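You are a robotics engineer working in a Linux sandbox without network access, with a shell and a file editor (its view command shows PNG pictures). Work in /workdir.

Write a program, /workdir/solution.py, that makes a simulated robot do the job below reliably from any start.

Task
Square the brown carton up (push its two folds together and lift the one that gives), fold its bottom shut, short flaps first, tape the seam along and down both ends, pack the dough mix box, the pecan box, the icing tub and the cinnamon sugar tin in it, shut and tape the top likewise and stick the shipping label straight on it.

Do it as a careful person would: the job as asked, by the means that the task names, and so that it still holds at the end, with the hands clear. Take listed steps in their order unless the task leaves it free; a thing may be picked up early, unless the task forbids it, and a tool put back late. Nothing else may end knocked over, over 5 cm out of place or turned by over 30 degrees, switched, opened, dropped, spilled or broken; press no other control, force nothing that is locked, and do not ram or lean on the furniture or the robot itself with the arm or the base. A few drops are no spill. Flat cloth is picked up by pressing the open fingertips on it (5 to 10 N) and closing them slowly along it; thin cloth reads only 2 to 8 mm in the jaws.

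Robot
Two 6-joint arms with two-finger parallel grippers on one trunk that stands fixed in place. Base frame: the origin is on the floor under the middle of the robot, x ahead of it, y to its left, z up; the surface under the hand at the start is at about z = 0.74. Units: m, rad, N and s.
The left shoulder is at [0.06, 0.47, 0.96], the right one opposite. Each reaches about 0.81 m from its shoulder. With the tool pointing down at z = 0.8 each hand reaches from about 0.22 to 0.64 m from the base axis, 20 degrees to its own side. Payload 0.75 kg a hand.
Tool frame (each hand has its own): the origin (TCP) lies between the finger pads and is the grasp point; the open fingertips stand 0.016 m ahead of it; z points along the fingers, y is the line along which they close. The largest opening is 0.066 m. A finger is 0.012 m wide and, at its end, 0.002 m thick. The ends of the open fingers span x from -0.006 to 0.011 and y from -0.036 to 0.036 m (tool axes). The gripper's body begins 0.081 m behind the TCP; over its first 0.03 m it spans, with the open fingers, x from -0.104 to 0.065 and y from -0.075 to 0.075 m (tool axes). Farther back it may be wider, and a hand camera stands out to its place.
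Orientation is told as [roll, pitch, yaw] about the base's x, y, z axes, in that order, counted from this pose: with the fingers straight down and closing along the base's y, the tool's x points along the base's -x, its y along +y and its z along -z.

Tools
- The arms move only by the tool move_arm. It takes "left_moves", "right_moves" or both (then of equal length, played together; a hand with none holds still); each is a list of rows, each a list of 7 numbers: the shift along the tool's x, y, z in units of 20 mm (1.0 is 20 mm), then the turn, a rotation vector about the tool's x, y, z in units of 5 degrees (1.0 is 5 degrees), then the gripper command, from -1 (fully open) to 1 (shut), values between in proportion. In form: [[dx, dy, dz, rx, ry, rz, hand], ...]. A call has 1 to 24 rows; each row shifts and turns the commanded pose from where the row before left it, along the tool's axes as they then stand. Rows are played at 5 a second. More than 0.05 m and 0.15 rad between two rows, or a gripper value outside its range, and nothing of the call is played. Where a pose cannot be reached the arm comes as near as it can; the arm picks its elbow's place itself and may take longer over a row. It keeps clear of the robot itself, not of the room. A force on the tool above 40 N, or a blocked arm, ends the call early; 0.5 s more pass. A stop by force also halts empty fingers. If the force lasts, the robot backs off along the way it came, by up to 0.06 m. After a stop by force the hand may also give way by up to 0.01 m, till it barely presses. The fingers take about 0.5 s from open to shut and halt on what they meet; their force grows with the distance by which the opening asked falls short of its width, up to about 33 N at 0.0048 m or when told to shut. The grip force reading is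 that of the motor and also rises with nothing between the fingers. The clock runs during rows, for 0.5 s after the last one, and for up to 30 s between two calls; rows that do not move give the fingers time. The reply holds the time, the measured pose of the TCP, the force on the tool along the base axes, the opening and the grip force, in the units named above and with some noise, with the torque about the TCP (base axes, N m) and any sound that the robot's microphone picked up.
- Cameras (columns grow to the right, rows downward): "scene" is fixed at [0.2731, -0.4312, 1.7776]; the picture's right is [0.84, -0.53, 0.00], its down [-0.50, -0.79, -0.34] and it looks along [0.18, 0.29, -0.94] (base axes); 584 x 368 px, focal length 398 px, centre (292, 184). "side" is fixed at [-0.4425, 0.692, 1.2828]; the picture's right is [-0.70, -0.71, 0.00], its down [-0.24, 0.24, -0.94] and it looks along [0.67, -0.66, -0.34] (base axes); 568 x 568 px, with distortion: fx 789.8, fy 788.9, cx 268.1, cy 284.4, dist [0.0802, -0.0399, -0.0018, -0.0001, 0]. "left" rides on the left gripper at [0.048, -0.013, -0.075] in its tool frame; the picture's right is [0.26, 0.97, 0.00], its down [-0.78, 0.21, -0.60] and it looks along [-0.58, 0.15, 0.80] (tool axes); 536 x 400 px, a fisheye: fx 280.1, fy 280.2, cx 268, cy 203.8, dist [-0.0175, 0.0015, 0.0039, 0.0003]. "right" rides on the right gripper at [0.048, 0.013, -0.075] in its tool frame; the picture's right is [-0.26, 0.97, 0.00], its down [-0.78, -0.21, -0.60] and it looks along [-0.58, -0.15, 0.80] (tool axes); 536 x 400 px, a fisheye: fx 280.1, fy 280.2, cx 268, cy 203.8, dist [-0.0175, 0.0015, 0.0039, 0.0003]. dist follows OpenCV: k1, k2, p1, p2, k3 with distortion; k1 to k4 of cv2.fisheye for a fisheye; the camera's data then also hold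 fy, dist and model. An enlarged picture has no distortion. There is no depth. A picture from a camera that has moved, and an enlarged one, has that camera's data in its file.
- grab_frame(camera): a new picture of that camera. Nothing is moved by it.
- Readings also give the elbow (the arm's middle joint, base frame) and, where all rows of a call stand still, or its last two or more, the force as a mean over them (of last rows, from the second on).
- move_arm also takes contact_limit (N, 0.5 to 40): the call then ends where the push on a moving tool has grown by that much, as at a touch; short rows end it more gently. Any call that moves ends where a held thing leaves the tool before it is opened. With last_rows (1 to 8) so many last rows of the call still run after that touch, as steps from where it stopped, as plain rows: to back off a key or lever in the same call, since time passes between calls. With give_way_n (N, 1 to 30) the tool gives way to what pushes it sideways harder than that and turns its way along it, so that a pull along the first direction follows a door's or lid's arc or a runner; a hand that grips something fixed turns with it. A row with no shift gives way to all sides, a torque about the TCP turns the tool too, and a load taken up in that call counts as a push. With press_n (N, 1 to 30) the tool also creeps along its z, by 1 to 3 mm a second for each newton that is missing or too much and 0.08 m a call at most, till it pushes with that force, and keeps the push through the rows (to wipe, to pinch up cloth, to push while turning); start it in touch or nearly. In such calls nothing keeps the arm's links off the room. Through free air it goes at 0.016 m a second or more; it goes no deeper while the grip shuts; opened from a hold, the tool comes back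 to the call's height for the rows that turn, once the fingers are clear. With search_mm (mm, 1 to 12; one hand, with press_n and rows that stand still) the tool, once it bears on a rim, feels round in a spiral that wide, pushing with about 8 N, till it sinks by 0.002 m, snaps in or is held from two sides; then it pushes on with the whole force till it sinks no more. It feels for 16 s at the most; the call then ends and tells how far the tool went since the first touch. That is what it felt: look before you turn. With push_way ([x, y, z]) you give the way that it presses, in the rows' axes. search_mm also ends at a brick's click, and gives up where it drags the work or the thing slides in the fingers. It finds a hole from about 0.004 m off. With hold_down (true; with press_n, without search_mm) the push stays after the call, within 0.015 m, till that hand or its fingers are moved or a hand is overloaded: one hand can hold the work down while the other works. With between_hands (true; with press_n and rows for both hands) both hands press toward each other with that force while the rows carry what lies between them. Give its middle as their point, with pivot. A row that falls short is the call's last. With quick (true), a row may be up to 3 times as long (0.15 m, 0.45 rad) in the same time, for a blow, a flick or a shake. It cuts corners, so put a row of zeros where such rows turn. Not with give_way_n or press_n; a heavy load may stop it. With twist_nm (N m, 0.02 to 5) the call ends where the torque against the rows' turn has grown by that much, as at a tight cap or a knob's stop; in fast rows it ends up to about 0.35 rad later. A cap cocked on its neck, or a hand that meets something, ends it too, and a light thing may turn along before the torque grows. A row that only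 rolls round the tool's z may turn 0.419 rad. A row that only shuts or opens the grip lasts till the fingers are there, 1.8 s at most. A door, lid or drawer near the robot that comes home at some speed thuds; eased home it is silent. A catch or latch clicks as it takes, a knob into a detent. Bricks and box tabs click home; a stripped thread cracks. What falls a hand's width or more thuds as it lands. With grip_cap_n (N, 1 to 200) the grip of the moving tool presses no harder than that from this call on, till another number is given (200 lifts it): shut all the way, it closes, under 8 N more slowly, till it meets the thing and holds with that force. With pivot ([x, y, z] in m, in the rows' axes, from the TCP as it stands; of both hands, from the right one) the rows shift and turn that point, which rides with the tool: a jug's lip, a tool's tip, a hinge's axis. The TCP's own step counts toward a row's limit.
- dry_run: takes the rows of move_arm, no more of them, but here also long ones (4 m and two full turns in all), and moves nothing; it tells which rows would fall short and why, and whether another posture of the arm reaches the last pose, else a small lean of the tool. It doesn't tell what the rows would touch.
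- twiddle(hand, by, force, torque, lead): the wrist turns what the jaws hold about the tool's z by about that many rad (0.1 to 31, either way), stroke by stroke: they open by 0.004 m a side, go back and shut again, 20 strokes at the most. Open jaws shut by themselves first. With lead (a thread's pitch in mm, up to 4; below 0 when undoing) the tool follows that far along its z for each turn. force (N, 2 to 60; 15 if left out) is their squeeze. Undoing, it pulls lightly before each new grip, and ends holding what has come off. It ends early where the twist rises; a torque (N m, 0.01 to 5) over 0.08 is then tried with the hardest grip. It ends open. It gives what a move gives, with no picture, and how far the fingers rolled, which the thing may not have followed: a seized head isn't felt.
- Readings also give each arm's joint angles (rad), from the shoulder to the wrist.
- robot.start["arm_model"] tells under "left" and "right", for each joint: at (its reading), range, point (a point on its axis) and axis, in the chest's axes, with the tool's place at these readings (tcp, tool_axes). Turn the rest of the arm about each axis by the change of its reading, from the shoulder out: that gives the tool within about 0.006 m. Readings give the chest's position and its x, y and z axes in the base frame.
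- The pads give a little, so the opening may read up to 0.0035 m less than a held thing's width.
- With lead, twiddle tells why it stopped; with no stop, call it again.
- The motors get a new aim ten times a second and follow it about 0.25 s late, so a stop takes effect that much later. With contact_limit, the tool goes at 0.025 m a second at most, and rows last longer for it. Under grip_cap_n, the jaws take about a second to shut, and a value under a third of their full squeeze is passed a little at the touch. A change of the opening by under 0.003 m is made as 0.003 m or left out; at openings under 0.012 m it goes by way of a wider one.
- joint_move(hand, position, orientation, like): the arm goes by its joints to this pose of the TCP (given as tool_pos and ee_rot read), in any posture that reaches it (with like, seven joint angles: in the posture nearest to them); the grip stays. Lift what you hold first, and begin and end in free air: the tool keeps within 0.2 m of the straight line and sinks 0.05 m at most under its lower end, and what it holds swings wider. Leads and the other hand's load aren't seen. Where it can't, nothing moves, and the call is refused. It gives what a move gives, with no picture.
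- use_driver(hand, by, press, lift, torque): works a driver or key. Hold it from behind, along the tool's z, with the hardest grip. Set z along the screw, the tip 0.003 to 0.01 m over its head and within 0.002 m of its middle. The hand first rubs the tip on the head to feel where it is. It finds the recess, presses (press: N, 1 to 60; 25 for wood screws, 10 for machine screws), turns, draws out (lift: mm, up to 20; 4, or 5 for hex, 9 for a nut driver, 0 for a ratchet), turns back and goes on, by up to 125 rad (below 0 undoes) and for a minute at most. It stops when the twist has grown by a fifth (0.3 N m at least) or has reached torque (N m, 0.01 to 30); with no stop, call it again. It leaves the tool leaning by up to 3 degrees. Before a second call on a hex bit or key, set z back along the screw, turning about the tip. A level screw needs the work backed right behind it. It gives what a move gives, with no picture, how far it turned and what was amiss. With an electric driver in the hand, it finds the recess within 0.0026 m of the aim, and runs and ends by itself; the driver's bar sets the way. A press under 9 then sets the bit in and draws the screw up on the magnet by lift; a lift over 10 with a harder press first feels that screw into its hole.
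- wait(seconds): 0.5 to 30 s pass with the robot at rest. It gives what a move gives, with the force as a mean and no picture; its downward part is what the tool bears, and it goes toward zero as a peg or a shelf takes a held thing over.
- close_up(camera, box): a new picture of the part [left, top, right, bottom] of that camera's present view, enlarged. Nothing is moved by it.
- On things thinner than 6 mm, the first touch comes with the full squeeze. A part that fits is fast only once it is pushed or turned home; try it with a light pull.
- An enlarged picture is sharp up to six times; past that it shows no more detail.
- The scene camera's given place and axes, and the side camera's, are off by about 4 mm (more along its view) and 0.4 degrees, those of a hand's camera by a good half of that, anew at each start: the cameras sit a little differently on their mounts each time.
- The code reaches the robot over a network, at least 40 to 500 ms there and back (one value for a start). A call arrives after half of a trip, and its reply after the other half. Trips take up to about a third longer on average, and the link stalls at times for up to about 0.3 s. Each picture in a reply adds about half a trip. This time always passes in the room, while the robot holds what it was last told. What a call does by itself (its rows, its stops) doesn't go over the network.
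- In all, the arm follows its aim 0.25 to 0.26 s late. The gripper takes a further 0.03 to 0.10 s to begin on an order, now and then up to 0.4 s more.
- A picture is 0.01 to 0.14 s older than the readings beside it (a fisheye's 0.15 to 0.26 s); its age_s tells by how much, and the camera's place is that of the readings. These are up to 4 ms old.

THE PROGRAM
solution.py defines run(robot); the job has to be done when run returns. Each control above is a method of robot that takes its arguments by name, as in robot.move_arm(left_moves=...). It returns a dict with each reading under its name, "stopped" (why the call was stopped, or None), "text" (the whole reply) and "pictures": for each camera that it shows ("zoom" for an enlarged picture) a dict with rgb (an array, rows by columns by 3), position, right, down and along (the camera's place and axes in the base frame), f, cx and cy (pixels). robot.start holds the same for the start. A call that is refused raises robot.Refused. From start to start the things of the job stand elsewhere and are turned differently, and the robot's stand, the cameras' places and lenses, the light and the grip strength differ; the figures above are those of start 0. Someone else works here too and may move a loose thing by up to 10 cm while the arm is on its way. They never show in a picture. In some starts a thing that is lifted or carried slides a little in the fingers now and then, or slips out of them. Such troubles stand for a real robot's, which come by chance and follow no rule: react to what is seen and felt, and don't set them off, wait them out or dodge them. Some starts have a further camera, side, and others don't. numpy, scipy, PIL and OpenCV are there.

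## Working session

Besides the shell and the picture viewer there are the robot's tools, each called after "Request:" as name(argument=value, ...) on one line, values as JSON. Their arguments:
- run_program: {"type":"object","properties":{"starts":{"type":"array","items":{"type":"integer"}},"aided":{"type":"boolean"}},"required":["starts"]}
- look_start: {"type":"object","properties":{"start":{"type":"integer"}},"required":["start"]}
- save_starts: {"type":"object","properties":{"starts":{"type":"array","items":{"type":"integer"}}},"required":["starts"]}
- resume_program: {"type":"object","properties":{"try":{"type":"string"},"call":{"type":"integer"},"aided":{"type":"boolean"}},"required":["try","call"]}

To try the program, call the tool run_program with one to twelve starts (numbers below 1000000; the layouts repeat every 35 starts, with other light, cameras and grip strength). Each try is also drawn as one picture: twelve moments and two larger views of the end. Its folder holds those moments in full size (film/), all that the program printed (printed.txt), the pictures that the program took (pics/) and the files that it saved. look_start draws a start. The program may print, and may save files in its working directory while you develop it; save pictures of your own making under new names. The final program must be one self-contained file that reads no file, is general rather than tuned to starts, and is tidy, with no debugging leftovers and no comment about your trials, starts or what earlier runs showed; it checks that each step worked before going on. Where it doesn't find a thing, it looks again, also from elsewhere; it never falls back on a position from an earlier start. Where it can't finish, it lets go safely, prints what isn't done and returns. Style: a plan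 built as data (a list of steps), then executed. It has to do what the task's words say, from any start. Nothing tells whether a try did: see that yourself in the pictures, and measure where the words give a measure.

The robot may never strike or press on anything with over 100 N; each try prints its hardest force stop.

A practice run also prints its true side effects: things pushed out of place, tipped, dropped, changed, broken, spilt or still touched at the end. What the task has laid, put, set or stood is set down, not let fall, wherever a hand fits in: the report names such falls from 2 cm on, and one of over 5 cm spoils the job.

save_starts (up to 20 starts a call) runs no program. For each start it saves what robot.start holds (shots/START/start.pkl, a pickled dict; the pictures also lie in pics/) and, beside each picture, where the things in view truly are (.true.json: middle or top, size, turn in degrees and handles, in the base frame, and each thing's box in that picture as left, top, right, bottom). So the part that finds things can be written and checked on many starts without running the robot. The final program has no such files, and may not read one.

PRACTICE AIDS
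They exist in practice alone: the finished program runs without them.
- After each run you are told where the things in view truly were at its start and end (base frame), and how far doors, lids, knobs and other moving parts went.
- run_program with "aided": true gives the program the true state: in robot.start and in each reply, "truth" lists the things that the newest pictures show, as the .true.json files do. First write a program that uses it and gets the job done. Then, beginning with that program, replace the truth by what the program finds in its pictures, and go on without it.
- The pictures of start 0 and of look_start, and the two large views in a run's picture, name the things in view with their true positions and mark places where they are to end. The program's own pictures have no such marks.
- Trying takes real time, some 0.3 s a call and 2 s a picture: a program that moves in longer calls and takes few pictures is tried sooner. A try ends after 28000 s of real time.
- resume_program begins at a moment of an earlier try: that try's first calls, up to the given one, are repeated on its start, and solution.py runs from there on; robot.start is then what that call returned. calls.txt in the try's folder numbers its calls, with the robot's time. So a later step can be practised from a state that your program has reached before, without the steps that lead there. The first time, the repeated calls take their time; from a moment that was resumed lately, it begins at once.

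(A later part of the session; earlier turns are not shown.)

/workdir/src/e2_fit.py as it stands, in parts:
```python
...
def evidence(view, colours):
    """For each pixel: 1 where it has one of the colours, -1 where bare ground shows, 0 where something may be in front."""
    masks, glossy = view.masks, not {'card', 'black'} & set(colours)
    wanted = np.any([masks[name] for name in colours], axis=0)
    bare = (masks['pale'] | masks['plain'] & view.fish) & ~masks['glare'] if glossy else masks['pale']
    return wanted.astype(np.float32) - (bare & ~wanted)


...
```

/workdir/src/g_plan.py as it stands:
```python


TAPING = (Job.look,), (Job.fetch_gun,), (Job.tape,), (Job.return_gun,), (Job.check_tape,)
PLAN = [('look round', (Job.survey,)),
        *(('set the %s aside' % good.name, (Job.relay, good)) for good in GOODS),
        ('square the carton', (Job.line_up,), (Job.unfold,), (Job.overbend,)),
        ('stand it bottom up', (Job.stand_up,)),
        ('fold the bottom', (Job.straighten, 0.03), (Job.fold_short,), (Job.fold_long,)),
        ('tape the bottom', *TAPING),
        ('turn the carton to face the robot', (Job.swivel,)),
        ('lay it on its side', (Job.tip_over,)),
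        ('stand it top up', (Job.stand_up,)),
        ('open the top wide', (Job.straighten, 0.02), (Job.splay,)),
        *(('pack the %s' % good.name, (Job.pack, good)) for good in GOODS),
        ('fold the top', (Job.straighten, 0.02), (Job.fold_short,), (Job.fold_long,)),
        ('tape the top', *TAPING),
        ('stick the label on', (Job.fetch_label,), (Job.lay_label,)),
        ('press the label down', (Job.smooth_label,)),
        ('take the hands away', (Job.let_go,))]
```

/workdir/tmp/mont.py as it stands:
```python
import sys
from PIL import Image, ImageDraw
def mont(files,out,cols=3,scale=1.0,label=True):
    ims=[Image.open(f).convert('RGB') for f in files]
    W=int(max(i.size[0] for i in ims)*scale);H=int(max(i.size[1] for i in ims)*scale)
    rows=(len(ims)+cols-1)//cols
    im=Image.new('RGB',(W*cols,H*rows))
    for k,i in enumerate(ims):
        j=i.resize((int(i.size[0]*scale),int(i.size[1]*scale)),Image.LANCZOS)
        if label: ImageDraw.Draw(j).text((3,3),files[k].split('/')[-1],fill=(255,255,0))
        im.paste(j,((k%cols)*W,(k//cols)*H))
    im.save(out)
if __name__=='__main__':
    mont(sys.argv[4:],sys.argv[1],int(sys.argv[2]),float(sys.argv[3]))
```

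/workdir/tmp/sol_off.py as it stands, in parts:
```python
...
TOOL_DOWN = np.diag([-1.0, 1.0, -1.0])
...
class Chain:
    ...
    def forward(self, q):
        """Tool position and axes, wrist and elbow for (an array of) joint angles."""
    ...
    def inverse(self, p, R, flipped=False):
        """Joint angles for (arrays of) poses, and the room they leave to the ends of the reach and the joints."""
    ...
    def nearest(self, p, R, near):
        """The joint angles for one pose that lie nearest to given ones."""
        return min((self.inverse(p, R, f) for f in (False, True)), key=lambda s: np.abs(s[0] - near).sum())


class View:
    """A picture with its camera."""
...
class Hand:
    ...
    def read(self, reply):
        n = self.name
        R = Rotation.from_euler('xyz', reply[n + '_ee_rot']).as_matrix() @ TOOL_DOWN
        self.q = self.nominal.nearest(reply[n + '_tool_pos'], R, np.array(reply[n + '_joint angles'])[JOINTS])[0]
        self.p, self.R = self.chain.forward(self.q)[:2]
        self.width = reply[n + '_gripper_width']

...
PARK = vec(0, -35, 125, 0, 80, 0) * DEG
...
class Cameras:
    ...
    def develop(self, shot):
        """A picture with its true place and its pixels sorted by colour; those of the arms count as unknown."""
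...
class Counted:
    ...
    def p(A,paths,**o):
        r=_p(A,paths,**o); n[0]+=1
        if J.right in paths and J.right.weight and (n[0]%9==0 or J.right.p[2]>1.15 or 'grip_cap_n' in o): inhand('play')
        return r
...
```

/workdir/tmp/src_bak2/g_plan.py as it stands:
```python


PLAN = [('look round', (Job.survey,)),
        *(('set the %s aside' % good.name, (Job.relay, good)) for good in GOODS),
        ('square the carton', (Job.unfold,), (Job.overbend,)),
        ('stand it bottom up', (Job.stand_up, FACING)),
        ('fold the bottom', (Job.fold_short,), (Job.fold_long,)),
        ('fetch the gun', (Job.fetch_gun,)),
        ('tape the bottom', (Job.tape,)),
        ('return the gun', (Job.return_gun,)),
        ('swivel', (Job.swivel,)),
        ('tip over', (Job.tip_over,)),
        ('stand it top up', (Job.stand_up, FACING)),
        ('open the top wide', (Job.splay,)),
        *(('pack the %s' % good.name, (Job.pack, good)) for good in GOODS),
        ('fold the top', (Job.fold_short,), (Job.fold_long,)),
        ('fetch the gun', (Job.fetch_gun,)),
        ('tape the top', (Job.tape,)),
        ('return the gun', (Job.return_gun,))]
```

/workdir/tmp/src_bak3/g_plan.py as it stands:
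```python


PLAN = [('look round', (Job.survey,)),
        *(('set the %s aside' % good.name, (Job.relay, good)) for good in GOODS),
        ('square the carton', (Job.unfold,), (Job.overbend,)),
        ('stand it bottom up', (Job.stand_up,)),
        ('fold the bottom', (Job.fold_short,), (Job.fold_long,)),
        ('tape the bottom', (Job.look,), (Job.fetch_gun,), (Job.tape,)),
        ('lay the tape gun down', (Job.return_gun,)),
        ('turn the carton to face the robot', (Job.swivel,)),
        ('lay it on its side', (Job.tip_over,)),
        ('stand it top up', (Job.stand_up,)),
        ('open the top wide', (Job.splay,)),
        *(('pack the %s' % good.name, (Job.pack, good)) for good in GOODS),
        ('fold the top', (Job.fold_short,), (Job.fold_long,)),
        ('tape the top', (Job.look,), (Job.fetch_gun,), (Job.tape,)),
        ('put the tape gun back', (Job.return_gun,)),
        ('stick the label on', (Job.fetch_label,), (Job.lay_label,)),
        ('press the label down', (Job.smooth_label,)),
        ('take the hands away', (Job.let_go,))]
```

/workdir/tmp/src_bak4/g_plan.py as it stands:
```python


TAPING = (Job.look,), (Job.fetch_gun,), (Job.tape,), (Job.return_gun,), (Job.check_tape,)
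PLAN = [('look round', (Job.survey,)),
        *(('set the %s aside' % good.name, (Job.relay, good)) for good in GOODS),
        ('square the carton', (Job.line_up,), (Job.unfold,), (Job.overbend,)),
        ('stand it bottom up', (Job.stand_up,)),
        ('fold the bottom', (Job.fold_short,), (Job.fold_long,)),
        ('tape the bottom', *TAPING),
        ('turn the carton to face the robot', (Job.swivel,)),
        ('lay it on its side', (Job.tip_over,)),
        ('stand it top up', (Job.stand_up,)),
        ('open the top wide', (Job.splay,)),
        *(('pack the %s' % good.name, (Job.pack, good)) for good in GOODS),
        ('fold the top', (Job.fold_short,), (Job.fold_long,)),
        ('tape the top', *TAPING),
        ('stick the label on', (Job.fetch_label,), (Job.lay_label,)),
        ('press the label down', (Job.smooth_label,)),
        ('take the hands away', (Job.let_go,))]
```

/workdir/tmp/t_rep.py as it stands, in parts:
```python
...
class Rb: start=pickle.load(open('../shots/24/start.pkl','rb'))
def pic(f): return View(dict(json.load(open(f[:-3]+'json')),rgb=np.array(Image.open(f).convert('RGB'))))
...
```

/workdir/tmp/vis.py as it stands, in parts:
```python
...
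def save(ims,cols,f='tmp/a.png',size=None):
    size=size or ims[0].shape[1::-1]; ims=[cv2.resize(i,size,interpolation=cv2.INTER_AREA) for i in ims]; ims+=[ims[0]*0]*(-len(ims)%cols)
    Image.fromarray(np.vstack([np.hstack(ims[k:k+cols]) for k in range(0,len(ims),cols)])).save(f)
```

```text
truly, parts that move: brown carton left wall turns from 90 (shut) to 0 (open) degrees: 2 at the start, 2 to 135 on the way, 91.4 at the end; brown carton left bottom flap turns from 90 (shut) to 0 (open) degrees: 0 at the start, 0 to 104.8 on the way, 89.7 at the end; brown carton front bottom flap turns from 90 (shut) to 0 (open) degrees: 0 at the start, -0.9 to 90.3 on the way, 90 at the end; brown carton left top flap turns from 90 (shut) to 0 (open) degrees: 0 at the start, 0 to 101.1 on the way, 89.9 at the end; brown carton front top flap turns from 90 (shut) to 0 (open) degrees: 0 at the start, -43.9 to 90.3 on the way, 90.2 at the end; brown carton back wall turns from 90 (shut) to 0 (open) degrees: 178 at the start, 45 to 178 on the way, 88.6 at the end; brown carton back bottom flap turns from 90 (shut) to 0 (open) degrees: 0 at the start, -27 to 90.3 on the way, 90 at the end; brown carton back top flap turns from 90 (shut) to 0 (open) degrees: 0 at the start, -52.6 to 90.3 on the way, 90.1 at the end
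The carton is packed, taped and labelled.

start 313: the program ran to its end; ended at 1302 s after 951 calls; force stops 0; side effects: none; picture: runs/137_start313/film.png
truly, at the start (base frame, m): brown carton middle [0.46, -0.135, 0.742], turned -90.0 degrees; dough mix box middle [0.347, 0.237, 0.779], turned 13.0 degrees; brown carton inside top [0.41, -0.135, 0.828], turned -90.0 degrees; pecan box middle [0.456, 0.163, 0.771], turned 13.0 degrees; icing tub middle [0.338, 0.144, 0.774], turned 10.0 degrees; cinnamon sugar tin middle [0.46, 0.257, 0.78], turned 10.0 degrees; shipping label middle [0.564, 0.11, 0.815], turned -90.0 degrees; brown carton left bottom flap middle [0.365, -0.1, 0.749], turned to 0.0 degrees (shut 90.0, open 0.0); brown carton front bottom flap middle [0.361, -0.135, 0.742], turned to 0.0 degrees (shut 90.0, open 0.0); brown carton left wall middle [0.46, -0.1, 0.749], turned to 2.0 degrees (shut 90.0, open 0.0); packing board middle [0.397, 0.199, 0.742], turned 10.0 degrees; brown carton back bottom flap middle [0.361, -0.305, 0.752], turned to 0.0 degrees (shut 90.0, open 0.0); brown carton left top flap middle [0.555, -0.1, 0.749], turned to 0.0 degrees (shut 90.0, open 0.0); brown carton back wall middle [0.46, -0.305, 0.752], turned to 178.0 degrees (shut 90.0, open 0.0); brown carton right bottom flap middle [0.365, -0.34, 0.745], turned to -0.0 degrees (shut 90.0, open 0.0); brown carton front top flap middle [0.559, -0.135, 0.742], turned to 0.0 degrees (shut 90.0, open 0.0)
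truly, at the end (base frame, m): brown carton middle [0.449, -0.113, 0.797], turned -43.0 degrees; dough mix box middle [0.391, -0.239, 0.781], turned -43.0 degrees; brown carton inside top [0.39, -0.176, 0.748], turned -43.0 degrees; pecan box middle [0.379, -0.112, 0.773], turned -40.0 degrees; icing tub middle [0.323, -0.163, 0.776], turned -32.0 degrees; cinnamon sugar tin middle [0.453, -0.187, 0.782], turned 30.0 degrees; shipping label middle [0.363, -0.205, 0.855], turned -133.0 degrees; brown carton back top flap middle [0.355, -0.204, 0.853], turned to 90.1 degrees (shut 90.0, open 0.0); brown carton back wall middle [0.326, -0.235, 0.797], turned to 88.0 degrees (shut 90.0, open 0.0); brown carton right top flap middle [0.446, -0.227, 0.849], turned to 89.9 degrees (shut 90.0, open 0.0); red tape gun middle [0.487, -0.556, 0.769], turned 10.0 degrees; brown carton right wall middle [0.476, -0.258, 0.797], turned to 92.0 degrees (shut 90.0, open 0.0); brown carton left top flap middle [0.329, -0.122, 0.849], turned to 89.9 degrees (shut 90.0, open 0.0); brown carton front top flap middle [0.42, -0.145, 0.853], turned to 90.2 degrees (shut 90.0, open 0.0); brown carton back bottom flap middle [0.355, -0.204, 0.742], turned to 90.0 degrees (shut 90.0, open 0.0); brown carton right bottom flap middle [0.446, -0.227, 0.745], turned to 89.7 degrees (shut 90.0, open 0.0)
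truly, parts that move: brown carton left bottom flap turns from 90 (shut) to 0 (open) degrees: 0 at the start, 0 to 107.4 on the way, 89.7 at the end; brown carton front bottom flap turns from 90 (shut) to 0 (open) degrees: 0 at the start, -1.5 to 90.3 on the way, 90 at the end; brown carton left wall turns from 90 (shut) to 0 (open) degrees: 2 at the start, 2 to 135 on the way, 92 at the end; brown carton back bottom flap turns from 90 (shut) to 0 (open) degrees: 0 at the start, -16.9 to 90.3 on the way, 90 at the end; brown carton left top flap turns from 90 (shut) to 0 (open) degrees: 0 at the start, -0.5 to 107.2 on the way, 89.9 at the end; brown carton back wall turns from 90 (shut) to 0 (open) degrees: 178 at the start, 45 to 178 on the way, 88 at the end; brown carton right bottom flap turns from 90 (shut) to 0 (open) degrees: -0 at the start, -0 to 99.5 on the way, 89.7 at the end; brown carton front top flap turns from 90 (shut) to 0 (open) degrees: 0 at the start, -50.2 to 90.3 on the way, 90.2 at the end
The carton is packed, taped and labelled.
```

```bash
cd /workdir
for s in 291 303; do echo $s $(ls runs/137_start$s/pics | grep png | sort -n | tail -n +20 | sed 's/.png//' | tr '\n' ' '); done; python3 - <<'P'
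import numpy as np
L=[l.split() for l in open('/workdir/runs/137_start303/calls.txt')]; t=np.array([float(l[1]) for l in L]); dt=np.diff(t,prepend=0)
print(' '.join('%s%s%.0f'%((l[0]+':') if int(l[0])%10==0 else '',l[3][0],10*d) for l,d in list(zip(L,dt))[370:520]))
P
p=runs/137_start291/pics; f=($(ls $p | grep png | sort -n | tail -3)); p2=runs/137_start303/pics; g=($(ls $p2 | grep png | sort -n | tail -3)); python3 tmp/mont.py tmp/a.png 3 0.8 $p/${f[0]} $p/${f[1]} $p/${f[2]} $p2/${g[0]} $p2/${g[1]} $p2/${g[2]}
```

```text
291 098_right 103_left 104_zoom 131_left 132_zoom 162_left 163_zoom 189_left 190_zoom 217_zoom 222_left 225_right 233_zoom 237_left 240_right 248_zoom 252_left 255_right 261_zoom 263_right 312_zoom 316_left 319_right 327_zoom 331_left 334_right 342_zoom 346_left 349_right 357_zoom 361_left 364_right 371_zoom 376_left 379_right
303 101_right 106_left 107_zoom 134_left 135_zoom 162_left 163_zoom 190_left 191_zoom 219_zoom 224_left 227_right 231_zoom 233_right 274_zoom 278_left 282_right 287_zoom 289_right 341_zoom 345_left 348_right 352_zoom 355_left 357_right 375_zoom 379_left 382_right 386_zoom 388_left 391_right 401_zoom 405_left 433_zoom 437_right 442_right 443_zoom 537_zoom 542_left 546_right 548_right 549_zoom 551_right 552_zoom 554_right 555_zoom 558_right 559_zoom 565_zoom 570_left 573_right 575_right 576_zoom 579_right 580_zoom 586_zoom 590_left 593_right 595_right 596_zoom 599_right 600_zoom 607_zoom 611_left 614_right 616_right 617_zoom 620_right 621_zoom 627_zoom 631_left 634_right 636_right 637_zoom 641_right 642_zoom 648_zoom 652_left 655_right 657_right 658_zoom 661_right 662_zoom
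m16 m44 m25 m14 m15 m20 m23 j18 j18 380:j16 m35 m16 m24 j15 j14 c3 m27 j16 w13 390:g3 j27 j23 w13 g3 c5 j14 m28 m23 m36 400:m20 m28 m13 j18 j17 j17 m10 m10 m10 m10 410:m21 m28 m10 m10 m10 m10 m11 m10 m11 m10 420:m14 m12 m12 m10 m12 m12 m13 m12 m16 m10 430:m16 m20 m9 m17 m16 m16 m16 m16 m17 m34 440:m16 m28 m14 m17 m16 m16 m16 m16 m17 m34 450:m12 m12 m12 m12 m13 m12 m14 m12 m12 m13 460:m22 m22 m21 m20 m13 m10 m12 m15 m12 m49 470:m35 j15 j14 j15 j20 j15 j16 j15 j17 m12 480:m18 m26 j14 j18 j17 c3 m25 j17 j17 w13 490:g4 m18 j16 w13 g4 w17 g3 c5 w16 g3 500:c5 w16 g4 c5 j19 w14 g3 c4 m16 m28 510:j18 j17 j13 c4 j19 j18 w13 g3 j18 w14 520:g3
```

View /workdir/tmp/a.png

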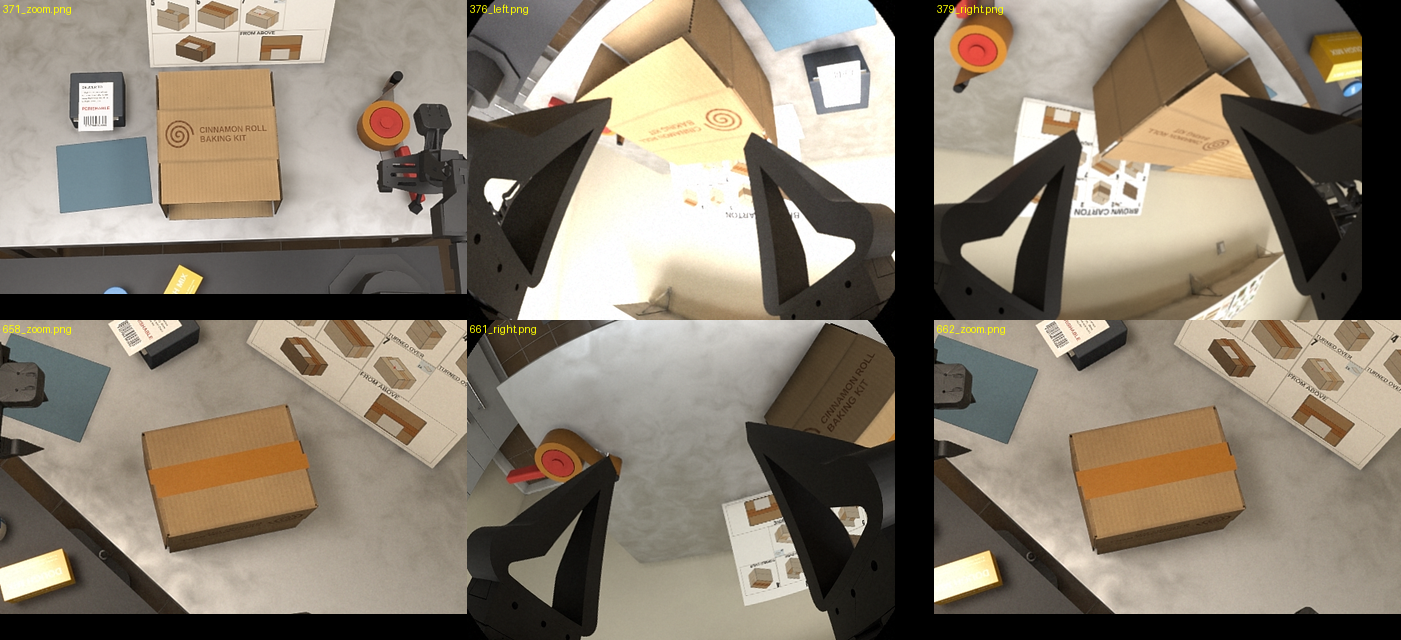

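```bash
cd /workdir; cat > tmp/t_hv.py <<'P'
import sys; ARG=sys.argv[1:]; sys.argv=['x']; __name__='m'
exec(open('/workdir/tmp/t_rep.py').read())
def hand_view(f,n):
    C=J.eyes.cameras
    v=pic(f); M=View(Rb.start['pictures'][n]); h=C.hands[n]; p0,R0=h.nominal.forward(h.nominal.nearest(Rb.start[n+'_tool_pos'],TOOL_DOWN,PARK)[0])[:2]
    R=v.R@M.R.T@R0; p=v.p-R@(R0.T@(M.p-p0)); qs=[h.nominal.inverse(p[None],R[None],fl) for fl in (0,1)]; h.q=max(qs,key=lambda q:q[1][0])[0][0]; return C.develop((n,v,h.q))
def view(d,n):
    f=glob.glob(d+'/pics/%03d_*.png'%n)[0]; c=f.split('_')[-1][:-4]
    return J.eyes.cameras.develop(('scene',pic(f),None)) if c=='zoom' else hand_view(f,c)
def overlay(v,col):
    e=evidence(v,col); im=v.rgb.copy(); im[e>0]=(im[e>0]*0.5+(0,120,0)); im[e<0]=im[e<0]*0.6+(90,0,0); return cv2.resize(im,(500,360))
exec(ARG[0])
P
(python3 tmp/t_hv.py "
d='/workdir/runs/137_start291'; replay(d); J.left.q=J.right.q=PARK; vs=[view(d,n) for n in (371,376,379)]; E=J.eyes; E.edge=0.255
print({k:(round(p.level),np.round(p.grey,2)) for k,p in E.cameras.palettes.items()})
prior=Sleeve((0.408,-0.163),0,104)
for sub in ((0,1,2),(0,2),(0,1),(1,),(0,)):
    crops=[Crop(vs[k],evidence(vs[k],('card','orange')),prior.middle(),1.1*prior.RADIUS) for k in sub]
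    for c in crops: c.values[((c.ground[...,0]<E.edge)|(c.ground[...,1]>0.2))&(c.values>0)]=0
    r=fit_sleeve(crops,prior); print(sub,np.round(r[0].c,3),r[0].facing,r[0].angle,np.round(r[1:],2))
Image.fromarray(np.hstack([overlay(v,('card','orange')) for v in vs])).save('/workdir/tmp/b1.png')
" > tmp/o1.txt 2>&1 & python3 tmp/t_hv.py "
d='/workdir/runs/137_start303'; vs=replay(d); J.left.q=J.right.q=PARK; g=locate(GUN,vs,*GUN.grounds[0]); print('home',g)
for a,b in ((548,549),(551,552),(554,555),(558,559),(579,580),(661,662)):
    vs=[view(d,a),view(d,b)]; print(a,[locate(GUN,vs,*gr,g) for gr in [(TABLE,around(g[0],0.12)),*GUN.grounds]])
Image.fromarray(np.hstack([cv2.resize(pic(d+'/pics/%s.png'%n).rgb,(500,360)) for n in ('442_right','548_right','558_right')])).save('/workdir/tmp/b2.png')
" > tmp/o2.txt 2>&1; wait); cat tmp/o1.txt tmp/o2.txt | cut -c1-220; python3 -c "
from PIL import Image; import numpy as np
Image.fromarray(np.vstack([np.array(Image.open('/workdir/tmp/b%d.png'%k)) for k in (1,2)])).save('/workdir/tmp/a.png')"; sed -n 40,125p src/e2_fit.py | grep -v '^$' | head -90
```

```text
calib 1812 0.9282560706401766 0.15263350329807576
{'scene': (196, array([ 0.03, -0.04])), 'left': (221, array([ 0.04, -0.05])), 'right': (190, array([ 0.02, -0.04]))}
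(0, 1, 2) [ 0.416 -0.165  0.74 ] 0.0 95.4 [0.95 0.24 0.11]
(0, 2) [ 0.416 -0.158  0.74 ] 0.0 92.4 [0.95 0.03 0.12]
(0, 1) [ 0.416 -0.177  0.74 ] 1.04 99.7 [0.95 0.32 0.13]
(1,) [ 0.434 -0.162  0.74 ] -0.24 1.0 [0.52 0.45 0.25]
(0,) [ 0.414 -0.152  0.74 ] 0.48 90.0 [0.95 0.03 0.15]
calib 3139 0.8932781140490602 0.139163755810856
home (array([ 0.4194, -0.5799,  0.74  ]), np.float64(5.6))
   tape gun [  0.3785  -0.73   -33.2   ] 0.35 0.02
   tape gun [  0.3785  -0.73   -33.2   ] 0.35 0.02
548 [None, None, (array([ 0.5497, -0.004 ,  0.74  ]), np.float64(140.6))]
   tape gun [ 0.414  -0.7822 80.    ] 0.36 0.01
   tape gun [  0.3777  -0.73   -36.9   ] 0.35 0.01
551 [None, None, (array([ 0.4273, -0.1431,  0.74  ]), np.float64(-227.5))]
   tape gun [ 0.414  -0.7822 80.    ] 0.26 0.01
   tape gun [  0.3785  -0.7283 -38.1   ] 0.26 0.01
554 [None, None, (array([ 0.4273, -0.1431,  0.74  ]), np.float64(-227.2))]
558 [(array([ 0.4226, -0.7753,  0.74  ]), np.float64(83.0)), (array([ 0.4247, -0.7745,  0.74  ]), np.float64(81.3)), (array([ 0.4682, -0.1704,  0.74  ]), np.float64(-46.2))]
579 [(array([ 0.4226, -0.7753,  0.74  ]), np.float64(83.1)), (array([ 0.4242, -0.7745,  0.74  ]), np.float64(81.2)), (array([ 0.4769, -0.179 ,  0.74  ]), np.float64(-47.8))]
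661 [(array([ 0.424 , -0.7753,  0.74  ]), np.float64(82.2)), (array([ 0.425 , -0.7745,  0.74  ]), np.float64(81.5)), (array([ 0.4682, -0.1704,  0.74  ]), np.float64(-46.2))]
def evidence(view, colours):
    """For each pixel: 1 where it has one of the colours, -1 where bare ground shows, 0 where something may be in front."""
    masks, glossy = view.masks, not {'card', 'black'} & set(colours)
    wanted = np.any([masks[name] for name in colours], axis=0)
    bare = (masks['pale'] | masks['plain'] & view.fish) & ~masks['glare'] if glossy else masks['pale']
    return wanted.astype(np.float32) - (bare & ~wanted)
class Crop:
    """The evidence of one picture round a point, as a pinhole camera that is aimed there would see it."""
    def __init__(self, view, values, point, radius):
        self.p, self.R = view.p, frame(point - view.p, x=view.R[:, 0])
        self.f = CROP / 2 * np.linalg.norm(point - view.p) / radius
        xy = (np.stack(np.meshgrid(*[np.arange(CROP)] * 2), -1) - CROP / 2) / self.f
        uv = view.project(self.p + np.dstack([xy, np.ones((CROP, CROP))]) @ self.R.T).astype(np.float32)
        self.values = cv2.remap(values, uv, None, cv2.INTER_LINEAR)
        self.ground = view.on_level(uv, TABLE)
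    def cover(self, parts, signs=()):
        """The pixels that convex parts cover, each with the sign of the last part there (1 unless given)."""
        mask = np.zeros((CROP, CROP), np.float32)
        seen = (np.concatenate(parts) - self.p) @ self.R
        uv = (16 * (seen[:, :2] / np.maximum(seen[:, 2:], 0.02) * self.f + CROP / 2)).astype(np.int32)
        first = 0
        for part, sign in itertools.zip_longest(parts, signs, fillvalue=1):
            cv2.fillConvexPoly(mask, cv2.convexHull(uv[first:first + len(part)]), sign, shift=4)
            first += len(part)
        return mask
def fit(crops, shape, guesses, steps, signs=(), pull=0):
    """The numbers for which a shape covers the most evidence, and three shares that tell how well it does.
    These are what the best picture bears out, what all of them gainsay, and the evidence that the shape leaves out.
    A pull keeps numbers that the pictures don't tell at the first guess.
    """
    def merit(x):
        parts = shape(*x)
        return sum(np.vdot(crop.cover(parts, signs), crop.values) for crop in crops) - np.sum(pull * np.abs(x - guesses[0]))
    def climb(x, scales):
        best = merit(x)
        for scale in scales:
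            for _ in range(12):
                before = best
                for step in scale * np.vstack([np.diag(steps), -np.diag(steps)]):
                    tried = merit(x + step)
                    if tried > best:
                        x, best = x + step, tried
                if best == before:
                    break
        return x
    x = climb(max((climb(vec(*guess), (1, 0.5, 0.25)) for guess in guesses), key=merit), (0.12, 0.06, 0.03))
    covers = [crop.cover(shape(*x), signs) for crop in crops]
    covered = [(crop.values * cover)[cover != 0] for crop, cover in zip(crops, covers)]
    every = np.concatenate(covered)
    return (x, max((part > 0.5).sum() / max(1, len(part)) for part in covered), (every < -0.5).sum() / max(1, np.abs(every).sum()),
            1 - (every > 0.5).sum() / max(1, sum((crop.values > 0.5).sum() for crop in crops)))
def votes(views, colours, z, region):
    """A grid of places on a level, within x and y limits, and how much the pictures speak for some colours there."""
    grid = np.stack(np.meshgrid(*(np.arange(*limits, PITCH) for limits in region), z), -1)[:, :, 0]
    return grid, sum(cv2.remap(evidence(view, colours), view.project(grid).astype(np.float32), None, cv2.INTER_LINEAR).clip(-0.3)
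                     for view in views)
def spot(views, colours, z, radius, hole, region):
    """The place on a level where the pictures show the most of some colours, in a ring or a disc."""
    grid, counts = votes(views, colours, z, [(low - radius, high + radius) for low, high in region])
    n = int(radius / PITCH)
    r = PITCH * np.hypot(*np.mgrid[-n:n + 1, -n:n + 1])
    score = cv2.filter2D(counts, -1, np.where(r < hole, -3.0, r < radius))[n:-n, n:-n]
    return grid[n:-n, n:-n].reshape(-1, 3)[cv2.GaussianBlur(score, (0, 0), 1 + n / 4).argmax()]
def laid(blocks, z):
    """The shape of a rigid thing on a level: its parts for a place and a heading."""
    parts = [block.corners() for block in blocks]
    def shape(x, y, facing):
        R = np.array([heading(facing), heading(facing + 90), UP])
        return [part @ R + (x, y, z) for part in parts]
    return shape
```

View /workdir/tmp/a.png

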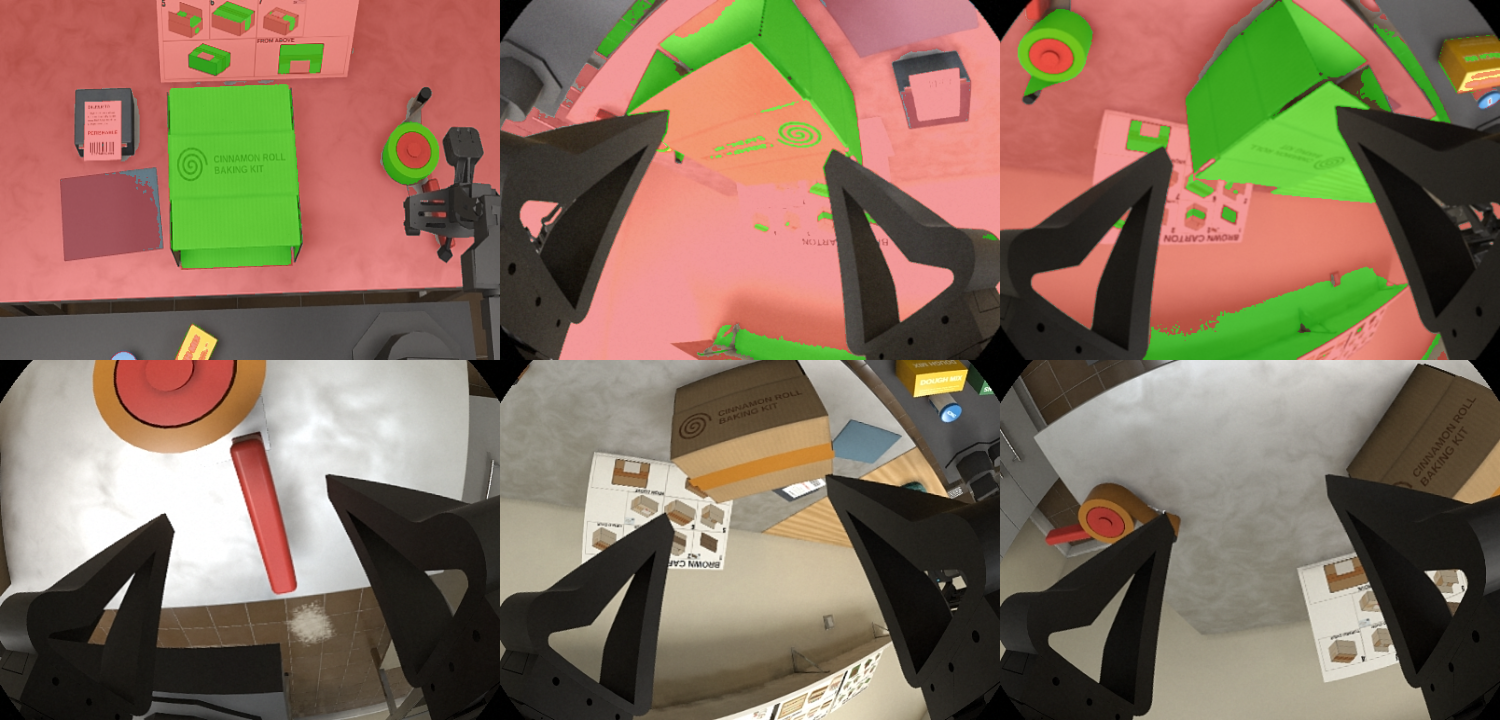

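```bash
cd /workdir; wc -l src/*.py; cat tmp/final.sh; cat tmp/t_hv.py
```

```text
   177 src/a_geom.py
   194 src/b_arms.py
   182 src/c_room.py
   101 src/d_carton.py
   178 src/dev.py
   130 src/e1_lens.py
   125 src/e2_fit.py
   247 src/e3_eyes.py
   978 src/f_steps.py
    19 src/g_plan.py
    12 src/h_run.py
     5 src/z_try.py
  2348 total
#!/bin/bash
# builds the final solution.py (no dev code)
cd /workdir
cat src/[a-d]_*.py src/e*.py src/f*.py src/g_plan.py src/h_run.py | grep -vE '^\s*(if .*: |for .*: )?(see|note|tell|log|keep|failed)\(' | grep -v 'self.shots = shots' > solution.py
python3 -m py_compile solution.py && python3 - <<'P'
import ast,builtins,re
src=open('/workdir/solution.py').read(); t=ast.parse(src)
defined=set(dir(builtins))
for n in ast.walk(t):
    if isinstance(n,(ast.FunctionDef,ast.ClassDef)): defined.add(n.name)
    elif isinstance(n,ast.Name) and isinstance(n.ctx,ast.Store): defined.add(n.id)
    elif isinstance(n,ast.arg): defined.add(n.arg)
    elif isinstance(n,ast.alias): defined.add((n.asname or n.name).split('.')[0])
    elif isinstance(n,ast.ExceptHandler) and n.name: defined.add(n.name)
used={n.id for n in ast.walk(t) if isinstance(n,ast.Name) and isinstance(n.ctx,ast.Load)}
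attrs={n.attr for n in ast.walk(t) if isinstance(n,ast.Attribute) and isinstance(n.ctx,ast.Load)}
print('undefined',used-defined)
print('unused',sorted({n.name for n in ast.walk(t) if isinstance(n,(ast.FunctionDef,ast.ClassDef))}-used-attrs), sorted({n.id for n in ast.walk(t) if isinstance(n,ast.Name) and isinstance(n.ctx,ast.Store)}-used))
print('unread attrs',sorted({n.attr for n in ast.walk(t) if isinstance(n,ast.Attribute) and isinstance(n.ctx,ast.Store)}-attrs))
print('imports unused',[a.asname or a.name for n in ast.walk(t) if isinstance(n,(ast.Import,ast.ImportFrom)) for a in n.names if (a.asname or a.name).split('.')[0] not in used])
print(len(src.split('\n')),'lines; longest',max(map(len,src.split('\n'))))
P
import sys; ARG=sys.argv[1:]; sys.argv=['x']; __name__='m'
exec(open('/workdir/tmp/t_rep.py').read())
def hand_view(f,n):
    C=J.eyes.cameras
    v=pic(f); M=View(Rb.start['pictures'][n]); h=C.hands[n]; p0,R0=h.nominal.forward(h.nominal.nearest(Rb.start[n+'_tool_pos'],TOOL_DOWN,PARK)[0])[:2]
    R=v.R@M.R.T@R0; p=v.p-R@(R0.T@(M.p-p0)); qs=[h.nominal.inverse(p[None],R[None],fl) for fl in (0,1)]; h.q=max(qs,key=lambda q:q[1][0])[0][0]; return C.develop((n,v,h.q))
def view(d,n):
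    f=glob.glob(d+'/pics/%03d_*.png'%n)[0]; c=f.split('_')[-1][:-4]
    return J.eyes.cameras.develop(('scene',pic(f),None)) if c=='zoom' else hand_view(f,c)
def overlay(v,col):
    e=evidence(v,col); im=v.rgb.copy(); im[e>0]=(im[e>0]*0.5+(0,120,0)); im[e<0]=im[e<0]*0.6+(90,0,0); return cv2.resize(im,(500,360))
exec(ARG[0])
```

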